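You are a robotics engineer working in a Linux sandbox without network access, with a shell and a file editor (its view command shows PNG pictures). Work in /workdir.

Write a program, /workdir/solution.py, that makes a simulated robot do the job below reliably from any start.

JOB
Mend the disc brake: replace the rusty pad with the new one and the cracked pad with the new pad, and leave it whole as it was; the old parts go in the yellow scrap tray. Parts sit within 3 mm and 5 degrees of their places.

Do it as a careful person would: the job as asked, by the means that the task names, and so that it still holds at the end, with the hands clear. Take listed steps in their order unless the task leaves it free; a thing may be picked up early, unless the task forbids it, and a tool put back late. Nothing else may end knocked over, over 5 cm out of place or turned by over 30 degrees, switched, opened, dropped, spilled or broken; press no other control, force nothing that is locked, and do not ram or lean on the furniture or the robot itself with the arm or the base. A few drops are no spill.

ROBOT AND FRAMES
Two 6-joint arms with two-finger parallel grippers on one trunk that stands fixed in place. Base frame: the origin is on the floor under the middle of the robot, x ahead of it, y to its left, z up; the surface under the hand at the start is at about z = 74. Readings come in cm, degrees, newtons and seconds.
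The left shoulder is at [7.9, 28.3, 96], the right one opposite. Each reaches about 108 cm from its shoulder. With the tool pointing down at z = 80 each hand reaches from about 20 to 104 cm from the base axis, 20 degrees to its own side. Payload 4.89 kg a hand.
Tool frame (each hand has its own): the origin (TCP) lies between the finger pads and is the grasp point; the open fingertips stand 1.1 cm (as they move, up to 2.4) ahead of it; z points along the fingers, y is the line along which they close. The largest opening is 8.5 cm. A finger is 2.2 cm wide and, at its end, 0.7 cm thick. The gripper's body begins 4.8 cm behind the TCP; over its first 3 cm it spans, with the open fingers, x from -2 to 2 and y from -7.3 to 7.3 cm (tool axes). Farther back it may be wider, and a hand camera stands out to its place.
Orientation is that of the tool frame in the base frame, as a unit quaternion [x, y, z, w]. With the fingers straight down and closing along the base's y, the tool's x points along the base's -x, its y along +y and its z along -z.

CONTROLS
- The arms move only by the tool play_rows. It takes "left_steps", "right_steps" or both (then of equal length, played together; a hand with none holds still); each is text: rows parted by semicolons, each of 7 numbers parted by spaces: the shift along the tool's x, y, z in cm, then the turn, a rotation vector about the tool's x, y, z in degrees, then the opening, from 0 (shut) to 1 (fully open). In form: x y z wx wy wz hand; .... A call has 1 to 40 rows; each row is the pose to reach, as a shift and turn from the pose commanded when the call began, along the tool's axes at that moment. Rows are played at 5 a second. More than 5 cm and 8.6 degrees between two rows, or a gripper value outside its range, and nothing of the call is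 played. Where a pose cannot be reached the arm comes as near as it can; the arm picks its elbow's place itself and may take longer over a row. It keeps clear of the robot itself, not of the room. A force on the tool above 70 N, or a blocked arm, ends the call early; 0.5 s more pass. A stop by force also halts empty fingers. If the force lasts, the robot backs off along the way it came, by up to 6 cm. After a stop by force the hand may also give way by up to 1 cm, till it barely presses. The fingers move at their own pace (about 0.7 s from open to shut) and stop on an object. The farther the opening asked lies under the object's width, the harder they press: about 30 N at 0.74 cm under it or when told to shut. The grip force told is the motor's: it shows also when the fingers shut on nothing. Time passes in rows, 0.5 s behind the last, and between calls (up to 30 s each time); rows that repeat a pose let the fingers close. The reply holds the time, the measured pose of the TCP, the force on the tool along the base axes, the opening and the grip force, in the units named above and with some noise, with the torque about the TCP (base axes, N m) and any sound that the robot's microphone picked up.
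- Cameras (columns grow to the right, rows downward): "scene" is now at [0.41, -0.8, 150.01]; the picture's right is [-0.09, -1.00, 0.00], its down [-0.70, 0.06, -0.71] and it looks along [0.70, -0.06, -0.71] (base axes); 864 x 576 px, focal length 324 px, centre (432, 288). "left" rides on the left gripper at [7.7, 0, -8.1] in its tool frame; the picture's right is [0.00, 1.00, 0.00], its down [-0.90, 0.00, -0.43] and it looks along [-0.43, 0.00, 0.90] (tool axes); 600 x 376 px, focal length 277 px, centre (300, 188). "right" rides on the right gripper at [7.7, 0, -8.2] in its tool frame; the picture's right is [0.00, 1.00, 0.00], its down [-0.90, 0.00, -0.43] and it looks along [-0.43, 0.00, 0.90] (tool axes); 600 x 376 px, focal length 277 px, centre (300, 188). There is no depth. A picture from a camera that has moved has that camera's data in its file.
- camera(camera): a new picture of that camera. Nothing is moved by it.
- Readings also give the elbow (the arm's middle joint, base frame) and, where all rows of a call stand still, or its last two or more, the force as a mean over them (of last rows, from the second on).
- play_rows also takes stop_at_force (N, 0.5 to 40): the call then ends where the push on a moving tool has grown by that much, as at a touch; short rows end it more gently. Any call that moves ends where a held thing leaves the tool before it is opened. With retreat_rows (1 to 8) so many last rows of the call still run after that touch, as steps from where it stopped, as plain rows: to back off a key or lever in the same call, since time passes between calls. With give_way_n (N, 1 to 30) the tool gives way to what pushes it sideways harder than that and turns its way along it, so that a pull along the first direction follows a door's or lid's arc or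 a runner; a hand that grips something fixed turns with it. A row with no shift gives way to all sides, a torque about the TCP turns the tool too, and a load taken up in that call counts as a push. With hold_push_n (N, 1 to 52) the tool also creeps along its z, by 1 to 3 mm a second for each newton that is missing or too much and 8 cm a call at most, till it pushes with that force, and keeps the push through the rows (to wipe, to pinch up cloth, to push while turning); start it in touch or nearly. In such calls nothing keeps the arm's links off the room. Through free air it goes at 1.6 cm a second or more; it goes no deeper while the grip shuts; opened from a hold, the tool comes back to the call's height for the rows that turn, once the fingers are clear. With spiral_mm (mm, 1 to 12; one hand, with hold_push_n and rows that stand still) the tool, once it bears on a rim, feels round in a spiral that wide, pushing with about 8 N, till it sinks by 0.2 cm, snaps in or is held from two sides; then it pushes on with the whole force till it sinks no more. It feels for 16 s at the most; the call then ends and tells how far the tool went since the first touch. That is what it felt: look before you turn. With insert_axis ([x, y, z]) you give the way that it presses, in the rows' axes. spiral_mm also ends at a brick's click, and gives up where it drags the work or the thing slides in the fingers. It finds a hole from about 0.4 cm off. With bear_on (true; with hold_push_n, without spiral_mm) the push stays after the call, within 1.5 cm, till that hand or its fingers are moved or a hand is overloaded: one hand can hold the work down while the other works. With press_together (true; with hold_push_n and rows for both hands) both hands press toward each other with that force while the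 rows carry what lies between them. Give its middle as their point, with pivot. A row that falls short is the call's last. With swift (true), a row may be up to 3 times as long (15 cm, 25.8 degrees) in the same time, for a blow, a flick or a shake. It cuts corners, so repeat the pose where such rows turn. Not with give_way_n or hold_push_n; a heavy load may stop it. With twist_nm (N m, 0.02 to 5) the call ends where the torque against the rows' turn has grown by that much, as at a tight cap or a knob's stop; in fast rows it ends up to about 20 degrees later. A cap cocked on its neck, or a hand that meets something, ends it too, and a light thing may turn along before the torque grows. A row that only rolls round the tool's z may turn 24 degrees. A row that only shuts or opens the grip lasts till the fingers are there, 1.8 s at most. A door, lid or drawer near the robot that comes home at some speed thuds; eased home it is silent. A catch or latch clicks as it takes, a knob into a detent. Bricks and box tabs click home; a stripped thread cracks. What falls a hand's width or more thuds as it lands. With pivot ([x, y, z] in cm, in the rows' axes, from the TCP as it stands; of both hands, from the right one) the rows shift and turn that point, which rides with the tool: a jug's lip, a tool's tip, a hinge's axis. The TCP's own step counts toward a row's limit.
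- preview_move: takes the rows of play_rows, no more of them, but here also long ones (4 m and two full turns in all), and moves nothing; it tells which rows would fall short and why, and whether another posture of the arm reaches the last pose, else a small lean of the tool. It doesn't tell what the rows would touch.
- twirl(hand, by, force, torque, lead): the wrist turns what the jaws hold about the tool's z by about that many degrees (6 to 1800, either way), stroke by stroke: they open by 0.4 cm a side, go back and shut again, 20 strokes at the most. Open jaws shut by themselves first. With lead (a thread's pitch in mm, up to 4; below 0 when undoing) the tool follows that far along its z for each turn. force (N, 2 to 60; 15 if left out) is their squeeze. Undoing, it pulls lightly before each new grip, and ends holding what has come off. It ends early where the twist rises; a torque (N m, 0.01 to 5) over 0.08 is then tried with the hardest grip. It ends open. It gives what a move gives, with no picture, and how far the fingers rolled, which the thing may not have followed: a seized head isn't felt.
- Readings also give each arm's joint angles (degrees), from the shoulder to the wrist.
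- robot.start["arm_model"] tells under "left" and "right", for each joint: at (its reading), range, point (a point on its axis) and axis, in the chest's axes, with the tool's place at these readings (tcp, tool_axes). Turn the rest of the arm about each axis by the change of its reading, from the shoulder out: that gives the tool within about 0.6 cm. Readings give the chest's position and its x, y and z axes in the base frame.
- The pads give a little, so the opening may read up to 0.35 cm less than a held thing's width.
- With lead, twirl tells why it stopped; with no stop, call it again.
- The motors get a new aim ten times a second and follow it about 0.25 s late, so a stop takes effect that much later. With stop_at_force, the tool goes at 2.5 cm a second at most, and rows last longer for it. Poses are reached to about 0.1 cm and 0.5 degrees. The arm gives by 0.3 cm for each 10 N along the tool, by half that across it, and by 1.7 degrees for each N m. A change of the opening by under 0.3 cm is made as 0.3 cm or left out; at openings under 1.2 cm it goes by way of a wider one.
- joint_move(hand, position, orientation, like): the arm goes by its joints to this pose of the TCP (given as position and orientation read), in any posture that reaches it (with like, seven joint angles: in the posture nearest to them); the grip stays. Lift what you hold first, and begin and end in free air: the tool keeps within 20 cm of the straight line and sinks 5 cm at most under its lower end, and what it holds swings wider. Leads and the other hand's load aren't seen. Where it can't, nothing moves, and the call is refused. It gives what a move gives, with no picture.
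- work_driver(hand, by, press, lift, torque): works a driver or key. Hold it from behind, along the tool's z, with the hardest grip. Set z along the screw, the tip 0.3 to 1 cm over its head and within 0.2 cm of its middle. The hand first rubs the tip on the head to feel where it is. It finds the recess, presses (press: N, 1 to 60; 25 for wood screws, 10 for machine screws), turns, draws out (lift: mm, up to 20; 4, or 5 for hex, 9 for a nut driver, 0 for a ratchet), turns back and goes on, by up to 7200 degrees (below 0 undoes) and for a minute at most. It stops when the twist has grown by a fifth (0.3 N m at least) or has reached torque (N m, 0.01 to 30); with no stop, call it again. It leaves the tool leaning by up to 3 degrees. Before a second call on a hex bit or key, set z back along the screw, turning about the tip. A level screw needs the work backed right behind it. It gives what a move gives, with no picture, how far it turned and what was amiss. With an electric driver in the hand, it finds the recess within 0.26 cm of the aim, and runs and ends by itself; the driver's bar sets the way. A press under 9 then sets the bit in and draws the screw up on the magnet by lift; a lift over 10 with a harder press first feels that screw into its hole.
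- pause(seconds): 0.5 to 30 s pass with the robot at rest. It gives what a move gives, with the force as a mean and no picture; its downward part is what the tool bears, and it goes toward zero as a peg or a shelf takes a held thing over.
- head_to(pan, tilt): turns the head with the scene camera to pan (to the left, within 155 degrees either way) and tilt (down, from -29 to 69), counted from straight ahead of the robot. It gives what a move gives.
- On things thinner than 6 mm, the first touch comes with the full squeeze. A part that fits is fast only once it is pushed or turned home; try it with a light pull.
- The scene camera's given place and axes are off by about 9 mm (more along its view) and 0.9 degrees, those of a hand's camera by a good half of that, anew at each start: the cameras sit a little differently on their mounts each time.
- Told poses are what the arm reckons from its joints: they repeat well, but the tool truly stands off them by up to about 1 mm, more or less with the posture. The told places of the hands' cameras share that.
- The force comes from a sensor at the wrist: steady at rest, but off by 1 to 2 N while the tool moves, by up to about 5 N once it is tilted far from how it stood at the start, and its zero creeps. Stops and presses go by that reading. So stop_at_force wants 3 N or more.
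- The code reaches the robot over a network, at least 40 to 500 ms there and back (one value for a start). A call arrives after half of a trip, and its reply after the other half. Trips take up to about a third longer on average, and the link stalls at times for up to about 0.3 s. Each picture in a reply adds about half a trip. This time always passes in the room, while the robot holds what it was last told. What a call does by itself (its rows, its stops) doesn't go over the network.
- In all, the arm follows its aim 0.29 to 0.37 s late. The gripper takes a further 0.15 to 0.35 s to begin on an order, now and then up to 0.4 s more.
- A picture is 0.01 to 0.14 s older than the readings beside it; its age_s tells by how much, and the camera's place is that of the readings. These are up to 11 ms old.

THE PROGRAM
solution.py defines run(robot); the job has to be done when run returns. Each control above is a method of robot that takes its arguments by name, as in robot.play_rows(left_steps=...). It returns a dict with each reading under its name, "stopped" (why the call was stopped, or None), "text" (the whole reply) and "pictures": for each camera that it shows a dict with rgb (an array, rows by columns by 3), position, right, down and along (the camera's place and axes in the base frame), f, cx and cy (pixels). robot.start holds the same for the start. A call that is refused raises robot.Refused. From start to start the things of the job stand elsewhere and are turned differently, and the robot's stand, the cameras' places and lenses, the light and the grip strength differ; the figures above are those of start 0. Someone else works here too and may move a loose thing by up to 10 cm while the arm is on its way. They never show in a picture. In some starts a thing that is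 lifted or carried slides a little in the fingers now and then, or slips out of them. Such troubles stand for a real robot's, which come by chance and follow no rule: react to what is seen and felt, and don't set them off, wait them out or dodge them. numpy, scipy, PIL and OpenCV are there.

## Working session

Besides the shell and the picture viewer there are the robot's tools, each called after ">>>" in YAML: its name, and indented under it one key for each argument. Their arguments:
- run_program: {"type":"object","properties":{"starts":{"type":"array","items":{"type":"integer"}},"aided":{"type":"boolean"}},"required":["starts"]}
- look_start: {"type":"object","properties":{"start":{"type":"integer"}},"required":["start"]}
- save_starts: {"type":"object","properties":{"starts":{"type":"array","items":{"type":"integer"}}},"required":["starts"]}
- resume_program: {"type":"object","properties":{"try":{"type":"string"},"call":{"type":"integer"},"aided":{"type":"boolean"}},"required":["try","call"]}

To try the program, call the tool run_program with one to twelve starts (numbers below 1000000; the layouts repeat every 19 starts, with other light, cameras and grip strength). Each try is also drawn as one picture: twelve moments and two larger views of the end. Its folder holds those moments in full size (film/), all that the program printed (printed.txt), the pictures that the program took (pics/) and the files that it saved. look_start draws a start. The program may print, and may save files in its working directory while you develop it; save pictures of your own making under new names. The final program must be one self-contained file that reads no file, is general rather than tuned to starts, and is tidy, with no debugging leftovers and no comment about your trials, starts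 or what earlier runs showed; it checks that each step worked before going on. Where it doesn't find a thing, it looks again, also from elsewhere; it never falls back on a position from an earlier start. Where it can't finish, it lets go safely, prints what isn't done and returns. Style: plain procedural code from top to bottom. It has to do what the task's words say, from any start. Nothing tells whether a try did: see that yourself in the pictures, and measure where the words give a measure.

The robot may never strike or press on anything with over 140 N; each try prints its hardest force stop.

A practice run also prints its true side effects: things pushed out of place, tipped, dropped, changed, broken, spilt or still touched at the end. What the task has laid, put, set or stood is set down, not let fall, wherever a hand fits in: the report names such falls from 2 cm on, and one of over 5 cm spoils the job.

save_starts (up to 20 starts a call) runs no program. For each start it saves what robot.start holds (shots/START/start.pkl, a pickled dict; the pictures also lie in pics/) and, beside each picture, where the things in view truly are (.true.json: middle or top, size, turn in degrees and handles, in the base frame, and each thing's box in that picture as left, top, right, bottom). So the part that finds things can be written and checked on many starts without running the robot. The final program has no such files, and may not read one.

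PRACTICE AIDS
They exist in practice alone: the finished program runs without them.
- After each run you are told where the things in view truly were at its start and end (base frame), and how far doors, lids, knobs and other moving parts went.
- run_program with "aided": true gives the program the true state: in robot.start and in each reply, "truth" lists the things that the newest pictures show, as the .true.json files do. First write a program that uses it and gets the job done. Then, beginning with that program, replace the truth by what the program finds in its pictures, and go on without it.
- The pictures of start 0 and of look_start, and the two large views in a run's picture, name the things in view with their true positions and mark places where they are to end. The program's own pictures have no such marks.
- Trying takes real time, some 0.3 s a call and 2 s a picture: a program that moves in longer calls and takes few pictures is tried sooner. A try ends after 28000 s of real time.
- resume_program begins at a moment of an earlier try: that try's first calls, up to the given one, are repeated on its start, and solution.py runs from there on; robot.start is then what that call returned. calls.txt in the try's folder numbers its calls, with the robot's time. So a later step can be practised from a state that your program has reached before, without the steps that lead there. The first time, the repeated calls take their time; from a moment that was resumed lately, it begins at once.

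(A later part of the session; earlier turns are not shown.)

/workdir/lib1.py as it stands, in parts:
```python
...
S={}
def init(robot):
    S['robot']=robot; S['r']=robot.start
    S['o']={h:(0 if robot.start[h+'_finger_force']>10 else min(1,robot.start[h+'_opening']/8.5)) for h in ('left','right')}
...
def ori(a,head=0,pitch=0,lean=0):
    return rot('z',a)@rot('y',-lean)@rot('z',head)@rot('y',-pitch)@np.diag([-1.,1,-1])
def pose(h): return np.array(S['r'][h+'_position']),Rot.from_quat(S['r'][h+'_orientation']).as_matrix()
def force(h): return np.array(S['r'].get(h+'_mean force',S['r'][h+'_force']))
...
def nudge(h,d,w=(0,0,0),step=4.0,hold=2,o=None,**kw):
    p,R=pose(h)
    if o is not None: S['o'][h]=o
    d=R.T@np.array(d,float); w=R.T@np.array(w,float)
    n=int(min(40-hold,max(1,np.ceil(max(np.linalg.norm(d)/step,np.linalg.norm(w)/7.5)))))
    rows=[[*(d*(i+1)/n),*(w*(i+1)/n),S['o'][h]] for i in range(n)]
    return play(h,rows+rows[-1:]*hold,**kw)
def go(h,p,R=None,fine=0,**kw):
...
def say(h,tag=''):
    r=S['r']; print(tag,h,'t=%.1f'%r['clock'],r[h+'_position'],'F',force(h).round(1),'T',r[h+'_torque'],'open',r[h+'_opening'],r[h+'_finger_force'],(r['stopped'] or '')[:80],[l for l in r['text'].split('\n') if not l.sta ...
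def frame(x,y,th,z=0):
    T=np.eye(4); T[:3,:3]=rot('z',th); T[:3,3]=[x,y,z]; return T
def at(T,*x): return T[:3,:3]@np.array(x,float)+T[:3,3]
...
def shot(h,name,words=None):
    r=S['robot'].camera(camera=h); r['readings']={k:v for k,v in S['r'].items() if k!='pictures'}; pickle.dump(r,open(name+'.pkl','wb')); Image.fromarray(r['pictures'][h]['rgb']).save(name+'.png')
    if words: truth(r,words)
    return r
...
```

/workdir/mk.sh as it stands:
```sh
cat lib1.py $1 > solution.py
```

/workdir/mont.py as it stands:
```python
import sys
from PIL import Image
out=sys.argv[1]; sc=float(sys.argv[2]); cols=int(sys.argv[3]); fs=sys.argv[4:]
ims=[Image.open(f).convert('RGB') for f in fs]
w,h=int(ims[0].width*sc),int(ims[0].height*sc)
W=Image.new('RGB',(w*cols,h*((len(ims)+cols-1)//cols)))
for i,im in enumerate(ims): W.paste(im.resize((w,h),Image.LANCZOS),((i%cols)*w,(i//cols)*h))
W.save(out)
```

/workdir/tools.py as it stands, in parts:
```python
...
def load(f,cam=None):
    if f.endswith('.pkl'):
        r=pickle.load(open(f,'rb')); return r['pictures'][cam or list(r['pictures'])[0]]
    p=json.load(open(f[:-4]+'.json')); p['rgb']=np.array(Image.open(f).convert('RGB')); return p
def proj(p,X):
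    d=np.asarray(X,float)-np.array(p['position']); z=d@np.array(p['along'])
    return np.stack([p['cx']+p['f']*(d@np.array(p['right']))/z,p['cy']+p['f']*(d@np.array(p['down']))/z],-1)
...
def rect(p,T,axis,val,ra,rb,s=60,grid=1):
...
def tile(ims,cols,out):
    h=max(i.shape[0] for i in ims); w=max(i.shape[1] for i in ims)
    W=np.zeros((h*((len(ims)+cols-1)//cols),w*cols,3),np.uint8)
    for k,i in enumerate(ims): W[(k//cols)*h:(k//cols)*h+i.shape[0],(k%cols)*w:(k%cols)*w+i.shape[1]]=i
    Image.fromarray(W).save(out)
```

>>> resume_program:
  try: "011_start0"
  call: 158
  aided: true

```text
start 0: the program ran to its end; ended at 545 s after 109 calls; force stops 0; side effects: bp rig is still touched; picture: runs/015_start0/film.png
truly, at the start (base frame, cm): red brake caliper middle [79.2, 14.1, 78.6], turned 84.0 degrees; new pad middle [81.5, 30.4, 78.9], turned 90.0 degrees; new pad middle [81.5, 24.6, 78.9], turned -90.0 degrees; pad spring middle [79.2, 14.1, 83.4], turned -96.0 degrees; pad pin middle [77.2, 13.5, 82.4], turned -96.0 degrees; pad pin middle [81.1, 13.1, 82.4], turned -96.0 degrees; rusty pad middle [79.4, 15.4, 81.1], turned 84.0 degrees; cracked pad middle [79.1, 12.7, 81.1], turned -96.0 degrees; yellow scrap tray top [73.6, -23.2, 74.4], turned -83.0 degrees; yellow scrap tray middle [73.6, -23.2, 75.5], turned -83.0 degrees; dowel pin middle [69.0, -42.0, 75.9], turned -90.0 degrees; relief plunger middle [74.0, -42.0, 75.6], turned -90.0 degrees; dowel pin middle [69.0, -46.0, 75.9], turned -90.0 degrees; relief spring middle [74.0, -46.0, 75.8], turned -90.0 degrees; idler spindle middle [69.0, -50.5, 76.2], turned -90.0 degrees; drive gear middle [74.0, -50.5, 78.2], turned -90.0 degrees
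truly, at the end (base frame, cm): red brake caliper middle [79.4, 14.0, 78.6], turned -73.0 degrees; new pad middle [79.6, 15.3, 81.1], turned 84.0 degrees; new pad middle [79.2, 12.7, 81.1], turned -96.0 degrees; pad spring middle [79.3, 13.9, 83.4], turned -96.0 degrees; pad pin middle [68.9, -4.2, 75.9], turned 0.0 degrees; pad pin middle [73.0, -4.3, 75.9], turned 0.0 degrees; rusty pad middle [76.9, -20.1, 75.1], turned -175.0 degrees; cracked pad middle [71.1, -26.1, 75.1], turned -132.0 degrees; yellow scrap tray top [73.4, -23.3, 74.4], turned -83.0 degrees; dowel pin middle [69.0, -42.0, 75.9], turned -90.0 degrees; yellow scrap tray middle [73.4, -23.3, 75.5], turned -83.0 degrees; dowel pin middle [69.0, -46.0, 75.9], turned -90.0 degrees; relief plunger middle [74.0, -42.0, 75.6], turned -90.0 degrees; relief spring middle [74.0, -46.0, 75.8], turned -90.0 degrees; idler spindle middle [69.0, -50.5, 76.2], turned -90.0 degrees; drive gear middle [74.0, -50.5, 78.2], turned -90.0 degrees
 62.0 90; new pad [81.5, 30.4, 78.9] 90.0 0; new pad [79.1, 12.6, 81.2] -96.0 1
      red brake caliper [79.3, 14.0, 78.6] 83.0 90; new pad [81.5, 30.4, 78.9] 90.0 0; new pad [79.1, 12.7, 81.1] -96.0 0
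grip left t=400.2 [81.5, 31.27, 83.93] F [-0.2  0.3  0.8] T [-0.05, 0.0, 0.01] open 1.8 30.0  []
      new pad [79.6, 15.0, 87.9] 84.0 1; new pad [79.1, 12.7, 81.1] -96.0 0
0.2 [ 0.24 -0.34  6.37] [-1.6 -0.1  5.4] [-0.13  0.06 -0.03]
0.27 [ 0.32 -0.33  6.35] [-0.8 -0.1  5.4] [ 0.02 -0.03 -0.03]
0.2 [ 0.24 -0.31  6.34] [-1.  -0.2  5.8] [ 0.04 -0.03 -0.01]
0.13 [ 0.1  -0.27  6.33] [-1.   0.1  6.2] [ 0.02  0.04 -0.02]
0.2 [ 0.16 -0.34  6.35] [-1.5  0.6  6. ] [-0.04 -0.06  0.  ]
0.13 [ 0.12 -0.31  6.04] [-0.2  0.4  0.6] [ 0.05 -0.01  0.  ]
[ 0.1  -0.28  5.64] [-1.9  0.4  0.9] [-0.01  0.26 -0.03]
[0.11 0.09 5.59] [-2.7 -0.8  0.6] [-0.02  0.22 -0.04]
[0.13 0.15 4.55] [-4.4 -1.3  2. ] [-0.04  0.3   0.03]
[0.11 0.11 3.5 ] [-4.5 -0.3  2. ] [-0.01  0.19  0.01]
[0.09 0.06 2.08] [-5.2  0.3  2.3] [ 0.02  0.23 -0.02]
[0.12 0.05 0.43] [-4.4 -0.2  1.9] [ 0.04  0.13 -0.02]
STOP left stopped in row 5 (left hand): the force on the tool changed by as much as was asked; the c
[ 0.11 -0.01  0.07] [-4.6  0.2  3.1] [-0.01  0.17 -0.02]
      red brake caliper [79.4, 14.0, 78.6] -165.0 90; new pad [79.6, 15.3, 81.2] 84.0 0; new pad [79.2, 12.7, 81.1] -96.0 0
      red brake caliper [79.4, 14.0, 78.6] -124.0 90; new pad [79.6, 15.3, 81.1] 84.0 0; new pad [79.2, 12.7, 81.1] -96.0 0
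      new pad [79.6, 15.3, 81.1] 84.0 0; new pad [79.2, 12.7, 81.1] -96.0 0
      pad spring [66.1, 27.0, 75.6] -90.0 0; relief spring [74.0, -46.0, 75.8] -90.0 0
grip left t=515.0 [65.95, 27.06, 78.08] F [-0.3 -0.   0.8] T [0.03, -0.06, -0.01] open 1.41 30.0  []
      pad spring [79.3, 13.9, 87.6] -96.0 1; relief spring [74.0, -46.0, 75.8] -90.0 0
STOP left stopped in row 31 (left hand): the force on the tool changed by as much as was asked; the 
down left t=531.2 [79.29, 14.01, 85.9] F [-0.2 -0.3  1.2] T [0.02, 0.01, -0.03] open 1.41 29.8 stopped in row 31 (left hand): the force on the tool changed by as much as was a []
[-0.01 -0.02  0.05]
      new pad [79.6, 15.3, 81.1] 84.0 0; new pad [79.2, 12.7, 81.1] -96.0 0; pad spring [79.3, 14.0, 83.4] -96.0 1; relief spring [74.0, -46.0, 75.8] -90.0 0
      new pad [79.6, 15.3, 81.1] 84.0 0; new pad [79.2, 12.7, 81.1] -96.0 0; pad spring [79.3, 13.9, 83.4] -96.0 0
press left t=545.4 [74.81, 15.52, 85.68] F [-7.   0.6 33. ] T [0.02, 0.16, 0.01] open 0.0 23.4  []
```

```bash
cd /workdir
cat runs/010_start0/printed.txt | cut -c1-900 | head -24; tail -3 runs/015_start0/calls.txt | cut -c1-150
```

```text
press left t=10.4 [74.81, 15.55, 85.7] F [-8.3  1.  32.6] T [0.0, 0.2, 0.0] open 0.0 24.0  []
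grip right t=22.8 [76.2, 8.68, 83.76] F [2.  0.9 1. ] T [-0.09, 0.05, -0.17] open 1.2 29.2  []
[(np.float64(-0.0), [4.3, 4.5, 1.0]), (np.float64(0.0), [2.9, 6.5, 0.9]), (np.float64(0.0), [4.0, 11.8, 0.7]), (np.float64(0.0), [4.6, 14.4, 0.7]), (np.float64(0.0), [3.4, 17.8, 0.7]), (np.float64(0.1), [1.0, 17.3, 1.0]), (np.float64(0.2), [0.2, 17.9, 0.7]), (np.float64(0.7), [0.1, 18.2, 0.2]), (np.float64(1.2), [1.5, 18.1, 0.3]), (np.float64(1.8), [0.2, 18.7, -0.2]), (np.float64(2.2), [1.0, 18.4, -0.0]), (np.float64(2.7), [0.2, 17.9, 0.3]), (np.float64(3.2), [-2.6, 1.3, 0.4]), (np.float64(4.3), [-0.2, 1.2, 0.5]), (np.float64(4.9), [-0.3, 0.9, 0.0]), (np.float64(5.8), [0.4, 1.1, 0.5]), (np.float64(6.8), [0.3, 0.8, 0.7]), (np.float64(7.8), [0.6, 0.8, 0.2])]
      pad pin [76.4, 4.8, 82.5] -18.0 89; pad pin [81.2, 13.0, 82.4] -94.0 90
      pad pin [69.0, -4.2, 77.8] -10.0 89; pad pin [81.2, 13.0, 82.4] -94.0 90
touch right t=70.6 [68.6, -9.21, 77.29] F [0.3 1.4 1.6] T [-0.01, 0.09, 0.0] open 1.2 29.5 stopped in row 16 (right hand): the force on the tool changed by as much as was  []
      pad pin [69.0, -4.2, 75.9] 0.0 90; pad pin [81.2, 13.0, 82.4] -94.0 90
      pad pin [68.9, -4.2, 75.9] 0.0 90; pad pin [81.2, 13.0, 82.4] -94.0 90
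grip right t=88.0 [80.22, 8.28, 83.84] F [2.6 1.7 2. ] T [-0.02, 0.01, -0.17] open 1.2 29.9  []
[(np.float64(-0.0), [4.5, 5.4, 1.6]), (np.float64(-0.0), [5.3, 8.2, 1.4]), (np.float64(-0.0), [4.0, 12.0, 1.5]), (np.float64(0.0), [1.8, 11.6, 1.9]), (np.float64(0.2), [1.9, 11.5, 1.0]), (np.float64(0.7), [1.1, 11.3, 1.4]), (np.float64(1.2), [1.0, 11.6, 0.5]), (np.float64(1.7), [0.9, 11.5, 0.3]), (np.float64(2.2), [1.4, 11.2, 0.4]), (np.float64(2.6), [0.7, 6.1, 0.9]), (np.float64(3.4), [-0.1, 4.3, -0.6]), (np.float64(3.9), [-0.9, 1.1, -0.9]), (np.float64(4.6), [0.0, 1.4, 0.1]), (np.float64(5.5), [0.1, 1.0, -0.3]), (np.float64(6.6), [1.0, 1.4, 0.3]), (np.float64(7.5), [0.5, 1.1, 0.1])]
      pad pin [68.9, -4.2, 75.9] 0.0 90; pad pin [80.5, 4.5, 82.4] -10.0 90
      pad pin [68.9, -4.2, 75.9] 0.0 90; pad pin [73.0, -4.3, 77.7] 0.0 90
touch right t=131.0 [72.6, -9.17, 77.34] F [0.7 0.9 1.5] T [-0.06, 0.12, 0.01] open 1.2 30.5 stopped in row 15 (right hand): the force on the tool changed by as much as was  []
      pad pin [68.9, -4.2, 75.9] 0.0 90; pad pin [73.0, -4.3, 75.9] 6.0 90
      pad pin [68.9, -4.2, 75.9] 0.0 90; pad pin [73.0, -4.3, 75.9] 0.0 90
      pad pin [68.9, -4.2, 75.9] 0.0 90; pad pin [73.0, -4.3, 75.9] 0.0 90
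      pad pin [68.9, -4.2, 75.9] 0.0 90; pad pin [73.0, -4.3, 75.9] 0.0 90
      pad spring [79.3, 14.0, 83.4] -96.0 0
 left t=160.7 [79.25, 14.03, 85.87] F [ 0.1 -0.3  0.2] T [0.05, 0.03, -0.03] open 2.79 0.0  []
grip left t=163.2 [79.24, 14.03, 85.87] F [ 0.1 -0.3  0.4] T [0.05, -0.02, -0.03] open 1.41 29.8  []
      pad spring [79.3, 14.0, 83.4] -96.0 0
lift left t=167.3 [79.24, 14.02, 91.81] F [ 0.  -0.4 -0.6] T [0.08, 0.0, -0.04] open 1.41 30.3  []
      pad spring [79.2, 14.0, 89.4] -96.0 0
      pad spring [66.0, 27.0, 77.6] -90.0 0
265 540.6 s play_rows
266 542.5 s play_rows
267 545.4 s play_rows
```

```bash
cd /workdir && cat > e9.py <<'EOF'
def tq(h): return np.array(S['r'][h+'_torque'])
def run(robot):
    init(robot); h='right'
    T,a=frame(79.37,14.0,-6),-6; C=T[:3,:3]
    for k,(u,pg) in enumerate(((2,[72.55,-9.17,77.34]),(-2,[68.5,-9.15,77.3]))):
        R=ori(0,90,30,20); z=R[:,2]; pg=np.array(pg)
        go(h,pg-6*z+[0,0,8],R,o=.26); go(h,pg-4*z,R,fine=1)
        shot(h,'b%d'%k,['pad pin'])
        go(h,pg,R,step=1,stop_at_force=6,fine=1)
        nudge(h,[0,0,0],o=0,hold=5); say(h,'grip')
        nudge(h,[0,0,9],step=1)
        R=ori(a,90,30,20); z=R[:,2]
        g=at(T,u,-4.75,82.4)-z*1.75
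        go(h,g+C@[0,-9,1],R); go(h,g+C@[0,-7.4,0],R,fine=2,hold=4)
        shot(h,'p%d'%k,['pad pin'])
        f0,t0=force(h),tq(h); lat=np.zeros(3)
        for d in np.r_[np.arange(7,.1,-.4),0,-.1,-.2,-.3]:
            r=go(h,g+C@([0,-d,0]+lat),R,step=.2,hold=3,stop_at_force=12)
            F=C.T@(force(h)-f0)
            print('%.1f'%d,(C.T@(pose(h)[0]-g)).round(2),F.round(1),(C.T@(tq(h)-t0)).round(2))
            lat+=F*[.014,0,.014]
            if F[1]<-24 or (r['stopped'] and d>4): break
            if abs(d-6.2)<.01: shot(h,'q%d'%k,['pad pin'])
        shot(h,'e%d'%k,['pad pin','new','pad spring','cal'])
        if d>1: return
        nudge(h,[0,0,0],o=.26,hold=5)
        nudge(h,-z*6,step=1)
        shot(h,'f%d'%k,['pad pin','new','pad spring','cal'])
EOF
sh mk.sh e9.py
```

```text
(no output)
```

>>> resume_program:
  try: "015_start0"
  call: 267
  aided: true

```text
start 0: the program ran to its end; ended at 664 s after 64 calls; force stops 0; side effects: bp rig is still touched; bp pin a is still touched; picture: runs/016_start0/film.png
truly, at the start (base frame, cm): red brake caliper middle [79.2, 14.1, 78.6], turned 84.0 degrees; new pad middle [81.5, 30.4, 78.9], turned 90.0 degrees; new pad middle [81.5, 24.6, 78.9], turned -90.0 degrees; pad spring middle [79.2, 14.1, 83.4], turned -96.0 degrees; pad pin middle [77.2, 13.5, 82.4], turned -96.0 degrees; pad pin middle [81.1, 13.1, 82.4], turned -96.0 degrees; rusty pad middle [79.4, 15.4, 81.1], turned 84.0 degrees; cracked pad middle [79.1, 12.7, 81.1], turned -96.0 degrees; yellow scrap tray top [73.6, -23.2, 74.4], turned -83.0 degrees; yellow scrap tray middle [73.6, -23.2, 75.5], turned -83.0 degrees; dowel pin middle [69.0, -42.0, 75.9], turned -90.0 degrees; relief plunger middle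 [74.0, -42.0, 75.6], turned -90.0 degrees; dowel pin middle [69.0, -46.0, 75.9], turned -90.0 degrees; relief spring middle [74.0, -46.0, 75.8], turned -90.0 degrees; idler spindle middle [69.0, -50.5, 76.2], turned -90.0 degrees; drive gear middle [74.0, -50.5, 78.2], turned -90.0 degrees
truly, at the end (base frame, cm): red brake caliper middle [79.5, 14.1, 78.6], turned -89.0 degrees; new pad middle [79.7, 15.5, 81.1], turned 84.0 degrees; new pad middle [79.3, 12.8, 81.1], turned -96.0 degrees; pad spring middle [79.5, 14.1, 83.4], turned -96.0 degrees; pad pin middle [77.1, 10.5, 82.4], turned -10.0 degrees; pad pin middle [81.4, 13.2, 82.4], turned -5.0 degrees; rusty pad middle [76.9, -20.1, 75.1], turned -175.0 degrees; cracked pad middle [71.1, -26.1, 75.1], turned -132.0 degrees; yellow scrap tray top [73.4, -23.3, 74.4], turned -83.0 degrees; yellow scrap tray middle [73.4, -23.3, 75.5], turned -83.0 degrees; brake leaflet middle [109.5, -5.2, 87.3], turned -88.0 degrees
.1 -8.2  1.3] [ 0.05 -0.07 -0.09]
2.6 [ 0.09 -2.67 -0.  ] [  0.2 -10.8  -0. ] [-0.04 -0.   -0.01]
2.2 [ 0.12 -2.3  -0.01] [  1.  -10.5  -0.6] [-0.16 -0.01 -0.12]
1.8 [ 0.11 -1.75 -0.03] [  0.6 -10.6  -1.3] [-0.1  -0.07 -0.11]
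1.4 [ 0.1  -1.37 -0.02] [  0.6 -10.4  -1.4] [-0.11 -0.04 -0.09]
1.0 [ 0.11 -1.07 -0.04] [  1.3 -10.8  -0.8] [-0.06 -0.08 -0.15]
0.6 [ 0.12 -0.54 -0.02] [  1.3 -10.1  -2.2] [-0.12 -0.11 -0.16]
0.2 [ 0.13 -0.2  -0.03] [  1.  -10.2  -1.8] [-0.16 -0.05 -0.09]
0.0 [ 0.15  0.02 -0.04] [ -0.7 -10.2  -1.5] [-0.16 -0.03 -0.02]
-0.1 [ 0.1   0.11 -0.04] [ -0.4 -10.8  -0.4] [-0.03 -0.05  0.02]
-0.2 [ 0.13  0.12 -0.02] [ -2.9 -13.2   1.9] [ 0.01 -0.06 -0.04]
-0.3 [ 0.14  0.13 -0.02] [ -3.6 -16.    2.1] [ 0.01 -0.04  0.03]
      red brake caliper [79.4, 14.0, 78.6] -89.0 90; new pad [79.6, 15.4, 81.1] 84.0 0; new pad [79.3, 12.7, 81.1] -96.0 0; pad spring [79.4, 14.0, 83.4] -96.0 0; pad pin [68.9, -4.2, 75.9] 0.0 90; pad pin [81.4, 13.1, 82.4] -4.0 90
      red brake caliper [79.5, 14.1, 78.6] -58.0 90; new pad [79.7, 15.4, 81.1] 84.0 0; new pad [79.3, 12.8, 81.1] -96.0 0; pad spring [79.4, 14.0, 83.4] -96.0 0; pad pin [68.9, -4.2, 75.9] 0.0 90; pad pin [81.4, 13.1, 82.4] -4.0 90
      pad pin [68.9, -4.2, 75.9] 0.0 90; pad pin [81.4, 13.1, 82.4] -4.0 90
grip right t=631.5 [68.5, -9.15, 77.28] F [1.  1.2 0.8] T [-0.22, 0.14, -0.03] open 1.2 30.1  []
      pad pin [76.4, 6.1, 82.5] -4.0 90; pad pin [81.4, 13.1, 82.4] -4.0 90
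7.0 [ 0.04 -6.99 -0.05] [-0.  -0.   0.4] [-0.    0.04  0.01]
6.6 [-0.01 -6.62 -0.01] [ 1.6 -1.7  0.4] [ 0.01 -0.03 -0.17]
6.2 [ 0.03 -6.17  0.06] [ 1.7 -1.2  0.3] [ 0.13 -0.06 -0.16]
      pad pin [76.7, 7.4, 82.5] -10.0 89; pad pin [81.4, 13.1, 82.4] -5.0 90
5.8 [ 0.08 -5.76 -0.  ] [ 1.9 -1.1 -0.2] [ 0.09 -0.08 -0.25]
5.4 [ 0.02 -5.44  0.08] [ 2.2 -1.3 -0.2] [ 0.12 -0.06 -0.13]
5.0 [ 0.09 -4.97  0.01] [ 0.6 -0.2  0.1] [0.03 0.05 0.03]
4.6 [ 0.13 -4.64 -0.02] [ 0.6 -0.5  0.7] [0.05 0.07 0.04]
4.2 [ 0.1  -4.16  0.03] [ 0.   0.2 -0.1] [-0.05 -0.01 -0.04]
3.8 [ 0.17 -3.97  0.02] [-1.3 -4.8  0.2] [-0.12  0.03  0.07]
3.4 [ 0.09 -3.53 -0.05] [ 1.  -6.6  0.4] [-0.05  0.02 -0.07]
3.0 [ 0.19 -3.22  0.05] [ -0.4 -13.9  -0.8] [-0.25 -0.03 -0.12]
2.6 [ 0.19 -3.02  0.05] [  0.  -25.4  -0.6] [-0.35 -0.03 -0.16]
      red brake caliper [79.5, 14.1, 78.6] -89.0 90; new pad [79.7, 15.5, 81.1] 84.0 0; new pad [79.3, 12.8, 81.1] -96.0 0; pad spring [79.5, 14.1, 83.4] -96.0 0; pad pin [77.1, 10.5, 82.4] -10.0 89; pad pin [81.4, 13.2, 82.4] -5.0 90
```

```bash
cd /workdir && head -16 runs/016_start0/printed.txt; cd runs/016_start0; python ../../mont.py ../../v/a.png 1 2 b0.png p0.png q0.png f0.png p1.png e1.png
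```

```text
      pad pin [68.9, -4.2, 75.9] 0.0 90; pad pin [73.0, -4.3, 75.9] 0.0 90
grip right t=560.9 [72.58, -9.15, 77.32] F [1.1 1.  0.6] T [-0.16, 0.1, -0.02] open 1.17 29.9  []
      pad pin [68.9, -4.2, 75.9] 0.0 90; pad pin [80.4, 5.6, 82.4] -7.0 90
7.0 [-0.06 -7.01  0.05] [-0.1 -0.3  0.1] [ 0.06 -0.03  0.02]
6.6 [ 0.02 -6.59  0.04] [-0.2 -0.4  0.1] [ 0.04 -0.02 -0.01]
6.2 [-0.01 -6.18 -0.05] [ 1.5 -0.6  0.7] [ 0.22 -0.06 -0.04]
      pad pin [68.9, -4.2, 75.9] 0.0 90; pad pin [80.6, 6.8, 82.3] -6.0 90
5.8 [ 0.03 -5.77  0.01] [-0.  -0.6  0.1] [ 0.07 -0.01  0.  ]
5.4 [ 0.   -5.44 -0.02] [ 0.6 -0.6  0.2] [ 0.09 -0.06 -0.05]
5.0 [ 0.   -5.03  0.03] [ 0.2 -0.5 -0.7] [ 0.14 -0.03  0.05]
4.6 [ 0.07 -4.62  0.06] [ 0.2 -0.4  0.1] [ 0.05 -0.01  0.01]
4.2 [ 0.05 -4.17  0.03] [ 0.6 -0.1 -0.3] [0.04 0.03 0.02]
3.8 [-0.01 -3.93  0.01] [ 1.3 -3.7 -0.5] [ 0.01 -0.01 -0.12]
3.4 [ 0.05 -3.37 -0.  ] [ 1.3 -3.9  0.7] [ 0.14 -0.04 -0.1 ]
3.0 [ 0.1  -3.17  0.01] [-0.1 -8.2  1.3] [ 0.05 -0.07 -0.09]
2.6 [ 0.09 -2.67 -0.  ] [  0.2 -10.8  -0. ] [-0.04 -0.   -0.01]
```

View /workdir/v/a.png

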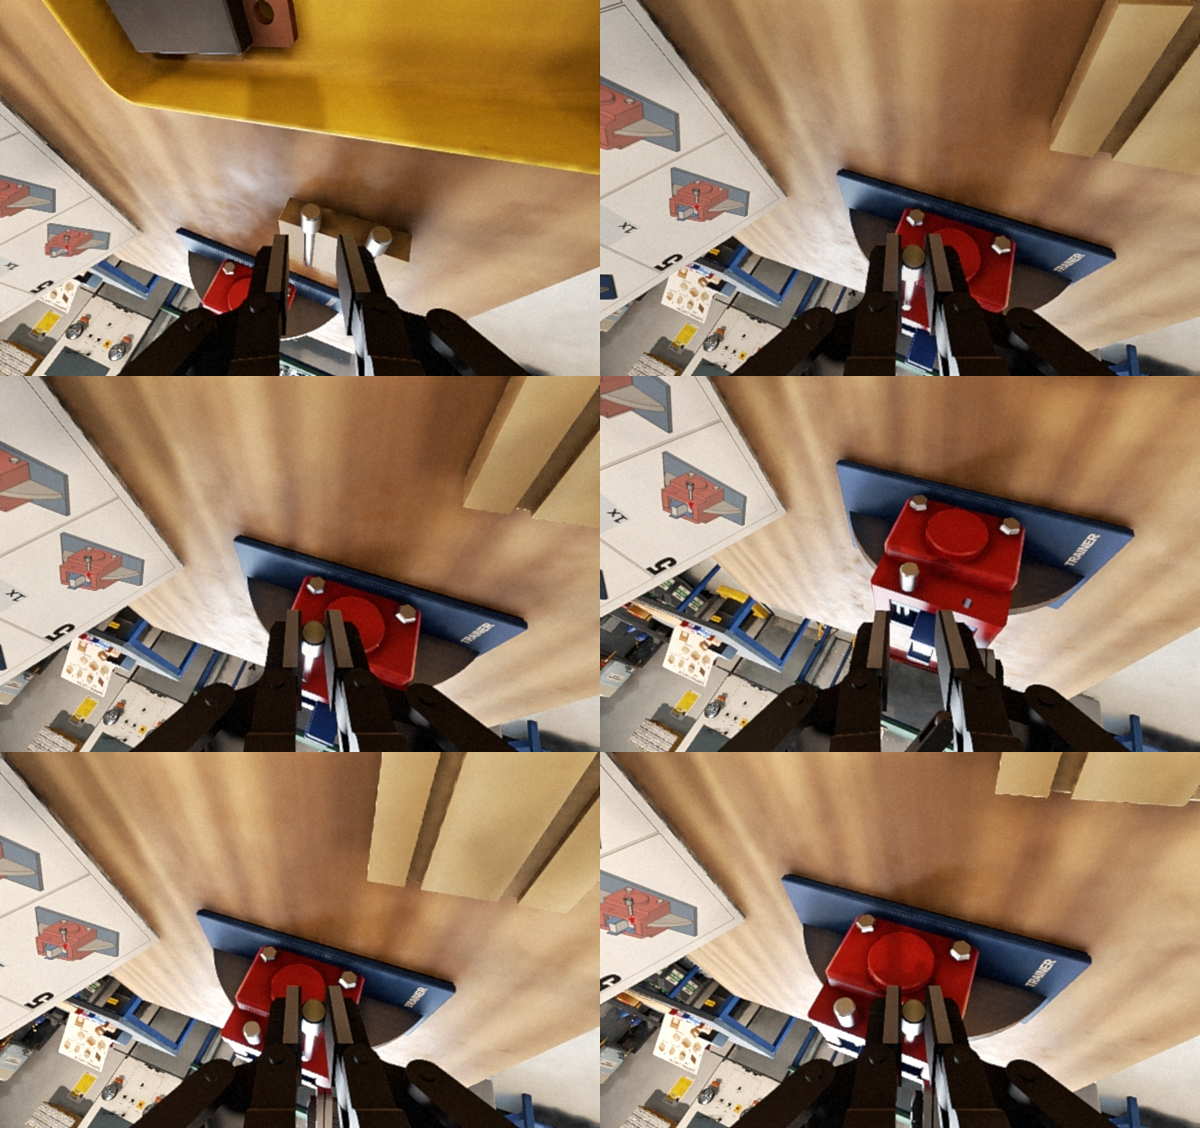

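```bash
cd /workdir
tail -4 runs/016_start0/calls.txt; cat > e10.py <<'EOF'
def tq(h): return np.array(S['r'][h+'_torque'])
def run(robot):
    init(robot); h='right'
    T,a=frame(79.37,14.0,-6),-6; C=T[:3,:3]
    R=ori(a,90,30,20); z=R[:,2]
    g=at(T,-2,-4.75,82.4)-z*1.75
    for k in range(16):
        F=C.T@force(h)-[.7,1,.5]
        r=nudge(h,C@[F[0]*.01,.4,F[2]*.01],step=.1,hold=3)
        print((C.T@(pose(h)[0]-g)).round(2),(C.T@force(h)).round(1),(C.T@tq(h)).round(2),r['right_opening'],'L',r['left_position'],r['left_force'])
        if k%3==2: shot(h,'e%d'%k,['pad pin','cal'])
        if abs(F[1])>38 or (C.T@(pose(h)[0]-g))[1]>.3: break
    shot(h,'e',['pad pin','new','pad spring','cal'])
EOF
sh mk.sh e10.py; ls pics start0/pics runs/002_start0
```

```text
328 659.1 s play_rows
329 661.1 s play_rows
330 663.4 s play_rows
331 663.6 s camera
pics:

runs/002_start0:
block.pkl
block.png
calls.txt
film
film.png
front.pkl
front.png
pics
printed.txt
rack.pkl
rack.png
rack2.pkl
rack2.png
sheet.pkl
sheet.png
side1.pkl
side1.png
side2.pkl
side2.png
solution.py
top.pkl
top.png
top0.pkl
top0.png

start0/pics:
000_left.json
000_left.png
000_right.json
000_right.png
000_scene.json
000_scene.png
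```

>>> resume_program:
  try: "016_start0"
  call: 330
  aided: true

```text
start 0: the program ran to its end; ended at 687 s after 13 calls; force stops 0; side effects: bp rig is still touched; bp pin a is still touched; picture: runs/017_start0/film.png
truly, at the start (base frame, cm): red brake caliper middle [79.2, 14.1, 78.6], turned 84.0 degrees; new pad middle [81.5, 30.4, 78.9], turned 90.0 degrees; new pad middle [81.5, 24.6, 78.9], turned -90.0 degrees; pad spring middle [79.2, 14.1, 83.4], turned -96.0 degrees; pad pin middle [77.2, 13.5, 82.4], turned -96.0 degrees; pad pin middle [81.1, 13.1, 82.4], turned -96.0 degrees; rusty pad middle [79.4, 15.4, 81.1], turned 84.0 degrees; cracked pad middle [79.1, 12.7, 81.1], turned -96.0 degrees; yellow scrap tray top [73.6, -23.2, 74.4], turned -83.0 degrees; yellow scrap tray middle [73.6, -23.2, 75.5], turned -83.0 degrees; dowel pin middle [69.0, -42.0, 75.9], turned -90.0 degrees; relief plunger middle [74.0, -42.0, 75.6], turned -90.0 degrees; dowel pin middle [69.0, -46.0, 75.9], turned -90.0 degrees; relief spring middle [74.0, -46.0, 75.8], turned -90.0 degrees; idler spindle middle [69.0, -50.5, 76.2], turned -90.0 degrees; drive gear middle [74.0, -50.5, 78.2], turned -90.0 degrees
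truly, at the end (base frame, cm): red brake caliper middle [79.6, 14.3, 78.6], turned -88.0 degrees; new pad middle [79.8, 15.6, 81.1], turned 84.0 degrees; new pad middle [79.4, 13.0, 81.1], turned -96.0 degrees; pad spring middle [79.5, 14.2, 83.4], turned -95.0 degrees; pad pin middle [77.5, 13.8, 82.4], turned -9.0 degrees; pad pin middle [81.5, 13.4, 82.4], turned -4.0 degrees; rusty pad middle [76.9, -20.1, 75.1], turned -175.0 degrees; cracked pad middle [71.1, -26.1, 75.1], turned -132.0 degrees; yellow scrap tray middle [73.4, -23.3, 75.5], turned -83.0 degrees; brake leaflet middle [109.5, -5.2, 87.3], turned -88.0 degrees
[ 0.18 -2.34  0.01] [  0.8 -14.5  -1. ] [-0.51  0.02 -0.2 ] 1.17 L [74.98, 15.63, 85.67] [-4.0, 4.1, 39.0]
[ 0.17 -1.97  0.01] [  1.8 -15.3  -0.8] [-0.49  0.06 -0.22] 1.17 L [74.99, 15.63, 85.67] [-4.2, 4.1, 39.2]
[ 0.16 -1.51 -0.01] [  1.1 -14.9  -0.4] [-0.52  0.1  -0.18] 1.17 L [74.99, 15.63, 85.67] [-3.5, 4.3, 39.1]
      red brake caliper [79.5, 14.2, 78.6] -84.0 90; pad pin [77.3, 11.9, 82.4] -9.0 90; pad pin [81.4, 13.2, 82.4] -5.0 90
[ 0.16 -1.1   0.01] [  1.4 -14.8   0. ] [-0.39  0.09 -0.17] 1.17 L [74.99, 15.64, 85.67] [-3.8, 4.3, 38.6]
[ 0.15 -0.79 -0.01] [  2.3 -15.9  -0.4] [-0.41  0.04 -0.19] 1.17 L [74.99, 15.64, 85.67] [-4.1, 4.2, 38.8]
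[ 0.18 -0.3  -0.  ] [  1.9 -15.   -1.1] [-0.47  0.1  -0.19] 1.17 L [75.0, 15.65, 85.67] [-4.1, 4.2, 38.7]
      red brake caliper [79.5, 14.2, 78.6] -84.0 90; pad pin [77.4, 13.1, 82.4] -9.0 89; pad pin [81.4, 13.2, 82.4] -5.0 90
[ 0.19  0.06 -0.  ] [  2.1 -15.   -1.2] [-0.42  0.11 -0.18] 1.17 L [75.0, 15.65, 85.67] [-3.6, 4.7, 38.8]
[0.21 0.2  0.01] [ -1.5 -22.3  -0.6] [-0.42  0.11 -0.1 ] 1.17 L [75.0, 15.66, 85.66] [-3.4, 4.6, 38.3]
[ 0.26  0.36 -0.  ] [ -0.5 -27.7  -0.3] [-0.57  0.06 -0.14] 1.17 L [75.01, 15.74, 85.66] [-3.0, 7.3, 38.8]
      red brake caliper [79.6, 14.3, 78.6] -88.0 90; pad pin [77.5, 13.7, 82.4] -9.0 89; pad pin [81.5, 13.4, 82.4] -4.0 90
      red brake caliper [79.6, 14.3, 78.6] -88.0 90; new pad [79.8, 15.6, 81.1] 84.0 0; new pad [79.4, 13.0, 81.1] -96.0 0; pad spring [79.5, 14.2, 83.4] -95.0 0; pad pin [77.5, 13.8, 82.4] -9.0 89; pad pin [81.5, 13.4, 82.4] -4.0 90
```

```bash
cd /workdir
cat e5.py | head -30; python - <<'EOF'
from tools import *
ims=[]
for s in range(19):
    p=load('shots/%d/start.pkl'%s,'scene')
    c=proj(p,[80,-2,76]).astype(int)
    ims.append(cv2.resize(p['rgb'][c[1]-70:c[1]+70,c[0]-160:c[0]+160],None,fx=1.25,fy=1.25))
tile(ims,4,'v/a.png')
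EOF
```

```text
def run(robot):
    init(robot); pickle.dump(robot.start,open('start.pkl','wb'))
    T,a=caliper(robot.start)
    go('right',np.array([50,-45,108.]),ori(0)); go('left',np.array([50,50,108.]),ori(0))
    shot('scene','scene')
    c=at(T,0,0,80)
    r=look('left',c,30,ori(0,0,0),'L0'); T,a=caliper(r); c=at(T,0,0,80)
    look('left',c,24,ori(a,-90,0,15),'L1')
    look('left',c,24,ori(a,0,5),'L2')
    r=look('left',c,24,ori(a,90,-15,15),'L3')
    go('left',np.array([60,45,108.]),ori(0))
    look('right',c,24,ori(a,90,10,25),'R1')
    look('right',c,26,ori(a,20,15),'R2')
    r=look('right',c,24,ori(a,-60,-25,25),'R3')
    go('right',np.array([60,-30,105.]),ori(0,60))
    T,a=caliper(r); C=T[:3,:3]
    RL=ori(a,-90,20,15)
    tip=at(T,-3.87,1.2,83.3); pl=tip-RL@np.array([1.1,0,2.4])
    go('left',pl+[0,0,8],RL,o=0)
    go('left',pl+[0,0,1])
    nudge('left',[0,0,-2],step=.3,stop_at_force=5,hold=0)
    play('left',[[0]*7]*10,hold_push_n=40,bear_on=True,insert_axis=list(RL.T@[0,0,-1.])); say('left','press')
    R=ori(a,90,30,20); z=R[:,2]
    g=at(T,-2,-4.75,82.4)-z*1.75
    go('right',g-8*z,R,o=.28,fine=1)
    shot('right','R4')
    go('right',g,R,step=1,stop_at_force=6)
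    nudge('right',[0,0,0],o=0,hold=5); say('right','grip')
    r=shot('right','R5',['pin']); g=pose('right')[0]; Fs=[]
```

View /workdir/v/a.png

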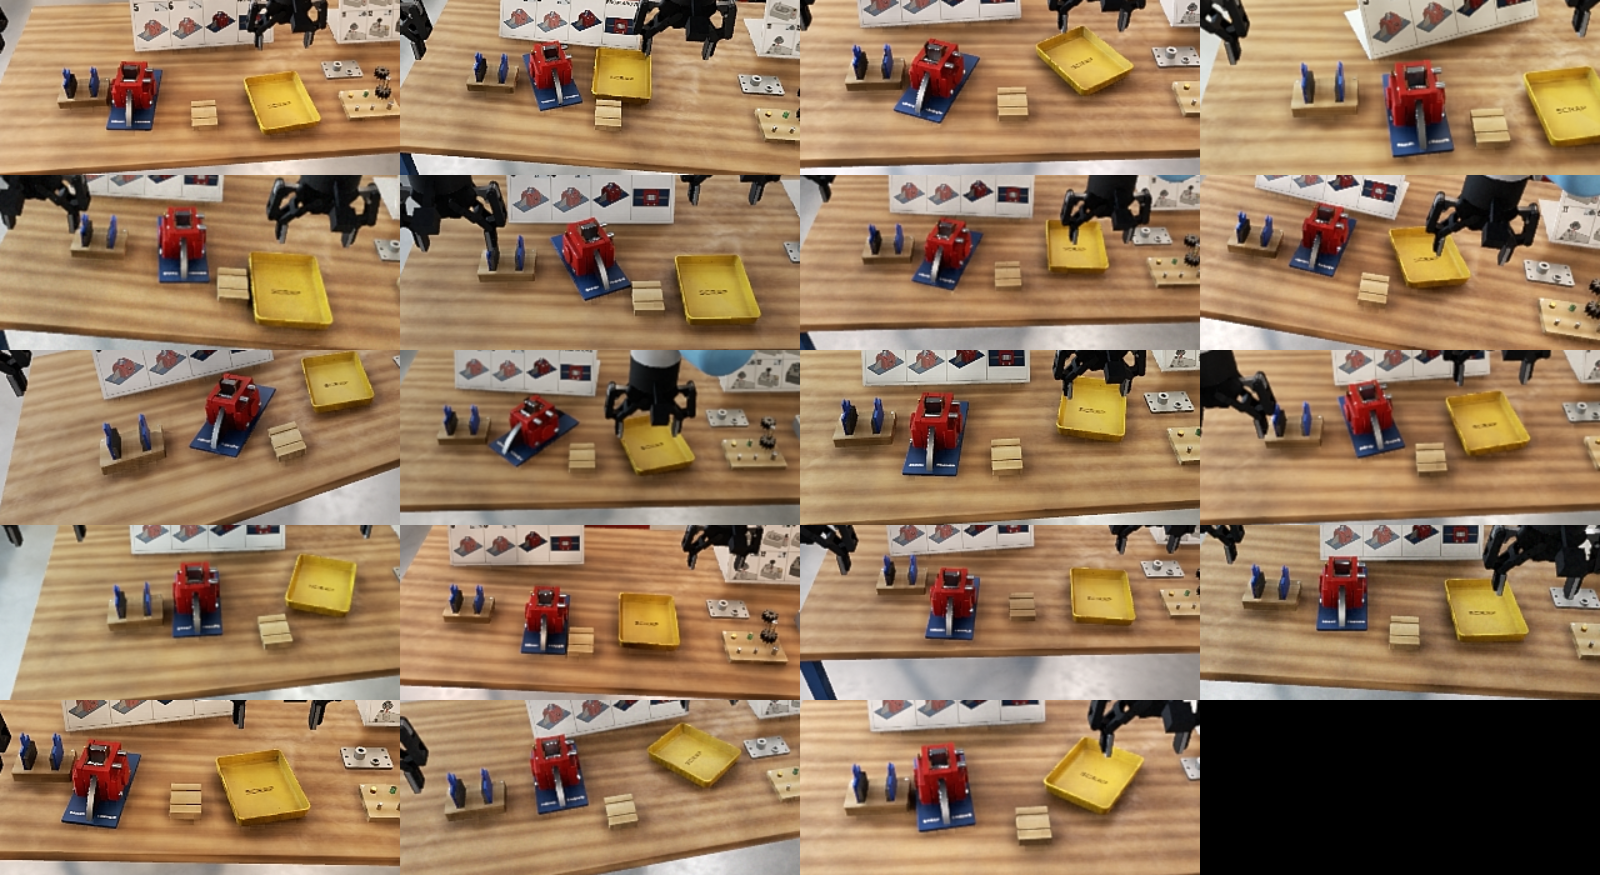

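```bash
cd /workdir && cat > chk1.py <<'EOF'
from tools import *
import glob
for d in sorted(glob.glob('runs/00[89]_*')):
    out=[]
    for n in ['start','scene','L0','L1','L2','L3','R1','R2','R3','R4','R6']:
        try: r=pickle.load(open(d+'/'+n+'.pkl','rb'))
        except: continue
        t={x['name']:x for x in r['truth'] if 'centre' in x}
        out.append((n,t.get('red brake caliper',{}).get('centre'),t.get('yellow scrap tray',{}).get('centre')))
    print(d,{tuple(o[1]) for o in out if o[1]},{tuple(o[2]) for o in out if o[2]})
ims=[]
for s in range(19):
    t=json.load(open('shots/%d/pics/000_scene.true.json'%s)); t=t.get('things',t) if isinstance(t,dict) else t
    g=lambda n:[x for x in t if x['name']==n and 'centre' in x]
    rk=np.mean([x['centre'] for x in g('new pad')],0); st=pickle.load(open('shots/%d/start.pkl'%s,'rb'))
    print(s,'cal',g('red brake caliper')[0]['centre'],g('rusty pad')[0]['yaw']-90 if g('rusty pad') else None,'rack',rk.round(1),[x['yaw'] for x in g('new pad')],'tray',g('yellow scrap tray')[0]['centre'][:2],g('yellow scrap tray')[0]['yaw'],'leaf',[(x['centre'][:2],x['yaw']) for x in g('brake leaflet')],st['chest position'])
    p=st['pictures']['scene']
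    ims.append(rect(p,frame(rk[0]-10.5,rk[1]-31,-90),2,76,(-14,14),(-12,12),10,100))
tile(ims,5,'v/a.png')
print([x for x in t if 'leaf' in x['name']])
EOF
python chk1.py
```

```text
runs/008_start1 {(83.9, 12.2, 78.6), (83.8, 12.2, 78.6)} {(85.4, -6.9, 75.5)}
runs/009_start11 {(85.1, 5.3, 78.6), (85.0, 5.3, 78.6)} {(82.2, -22.4, 75.5)}
runs/009_start15 {(87.6, 10.9, 78.6), (87.5, 10.9, 78.6)} {(84.2, -21.2, 75.5)}
runs/009_start16 {(80.6, 19.0, 78.6)} {(80.0, -13.8, 75.5)}
runs/009_start2 {(83.8, 12.9, 78.6), (83.8, 13.0, 78.6)} {(89.5, -20.6, 75.5)}
runs/009_start5 {(83.4, -0.9, 78.6)} {(73.0, -28.1, 75.5)}
runs/009_start7 {(85.6, 15.6, 78.6), (85.5, 15.6, 78.6)} {(84.6, -10.0, 75.5)}
runs/009_start8 {(83.5, -9.6, 78.6), (83.5, -9.7, 78.6)} {(85.2, -35.4, 75.5)}
runs/009_start9 {(85.7, 13.9, 78.6)} {(80.3, -16.5, 75.5)}
0 cal [79.2, 14.1, 78.6] -6.0 rack [81.5 27.5 78.9] [90.0, -90.0] tray [73.6, -23.2] -83.0 leaf [] [0.01, -0.01, 96.0]Traceback (most recent call last):
  File "/workdir/chk1.py", line 16, in <module>
    print(s,'cal',g('red brake caliper')[0]['centre'],g('rusty pad')[0]['yaw']-90 if g('rusty pad') else None,'rack',rk.round(1),[x['yaw'] for x in g('new pad')],'tray',g('yellow scrap tray')[0]['centre'][:2],g('yellow scrap tray')[0]['yaw'],'leaf',[(x['centre'][:2],x['yaw']) for x in g('brake leaflet')],st['chest position'])
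                                                                                                                                                                         ~~~~~~~~~~~~~~~~~~~~~~^^^
IndexError: list index out of range
```

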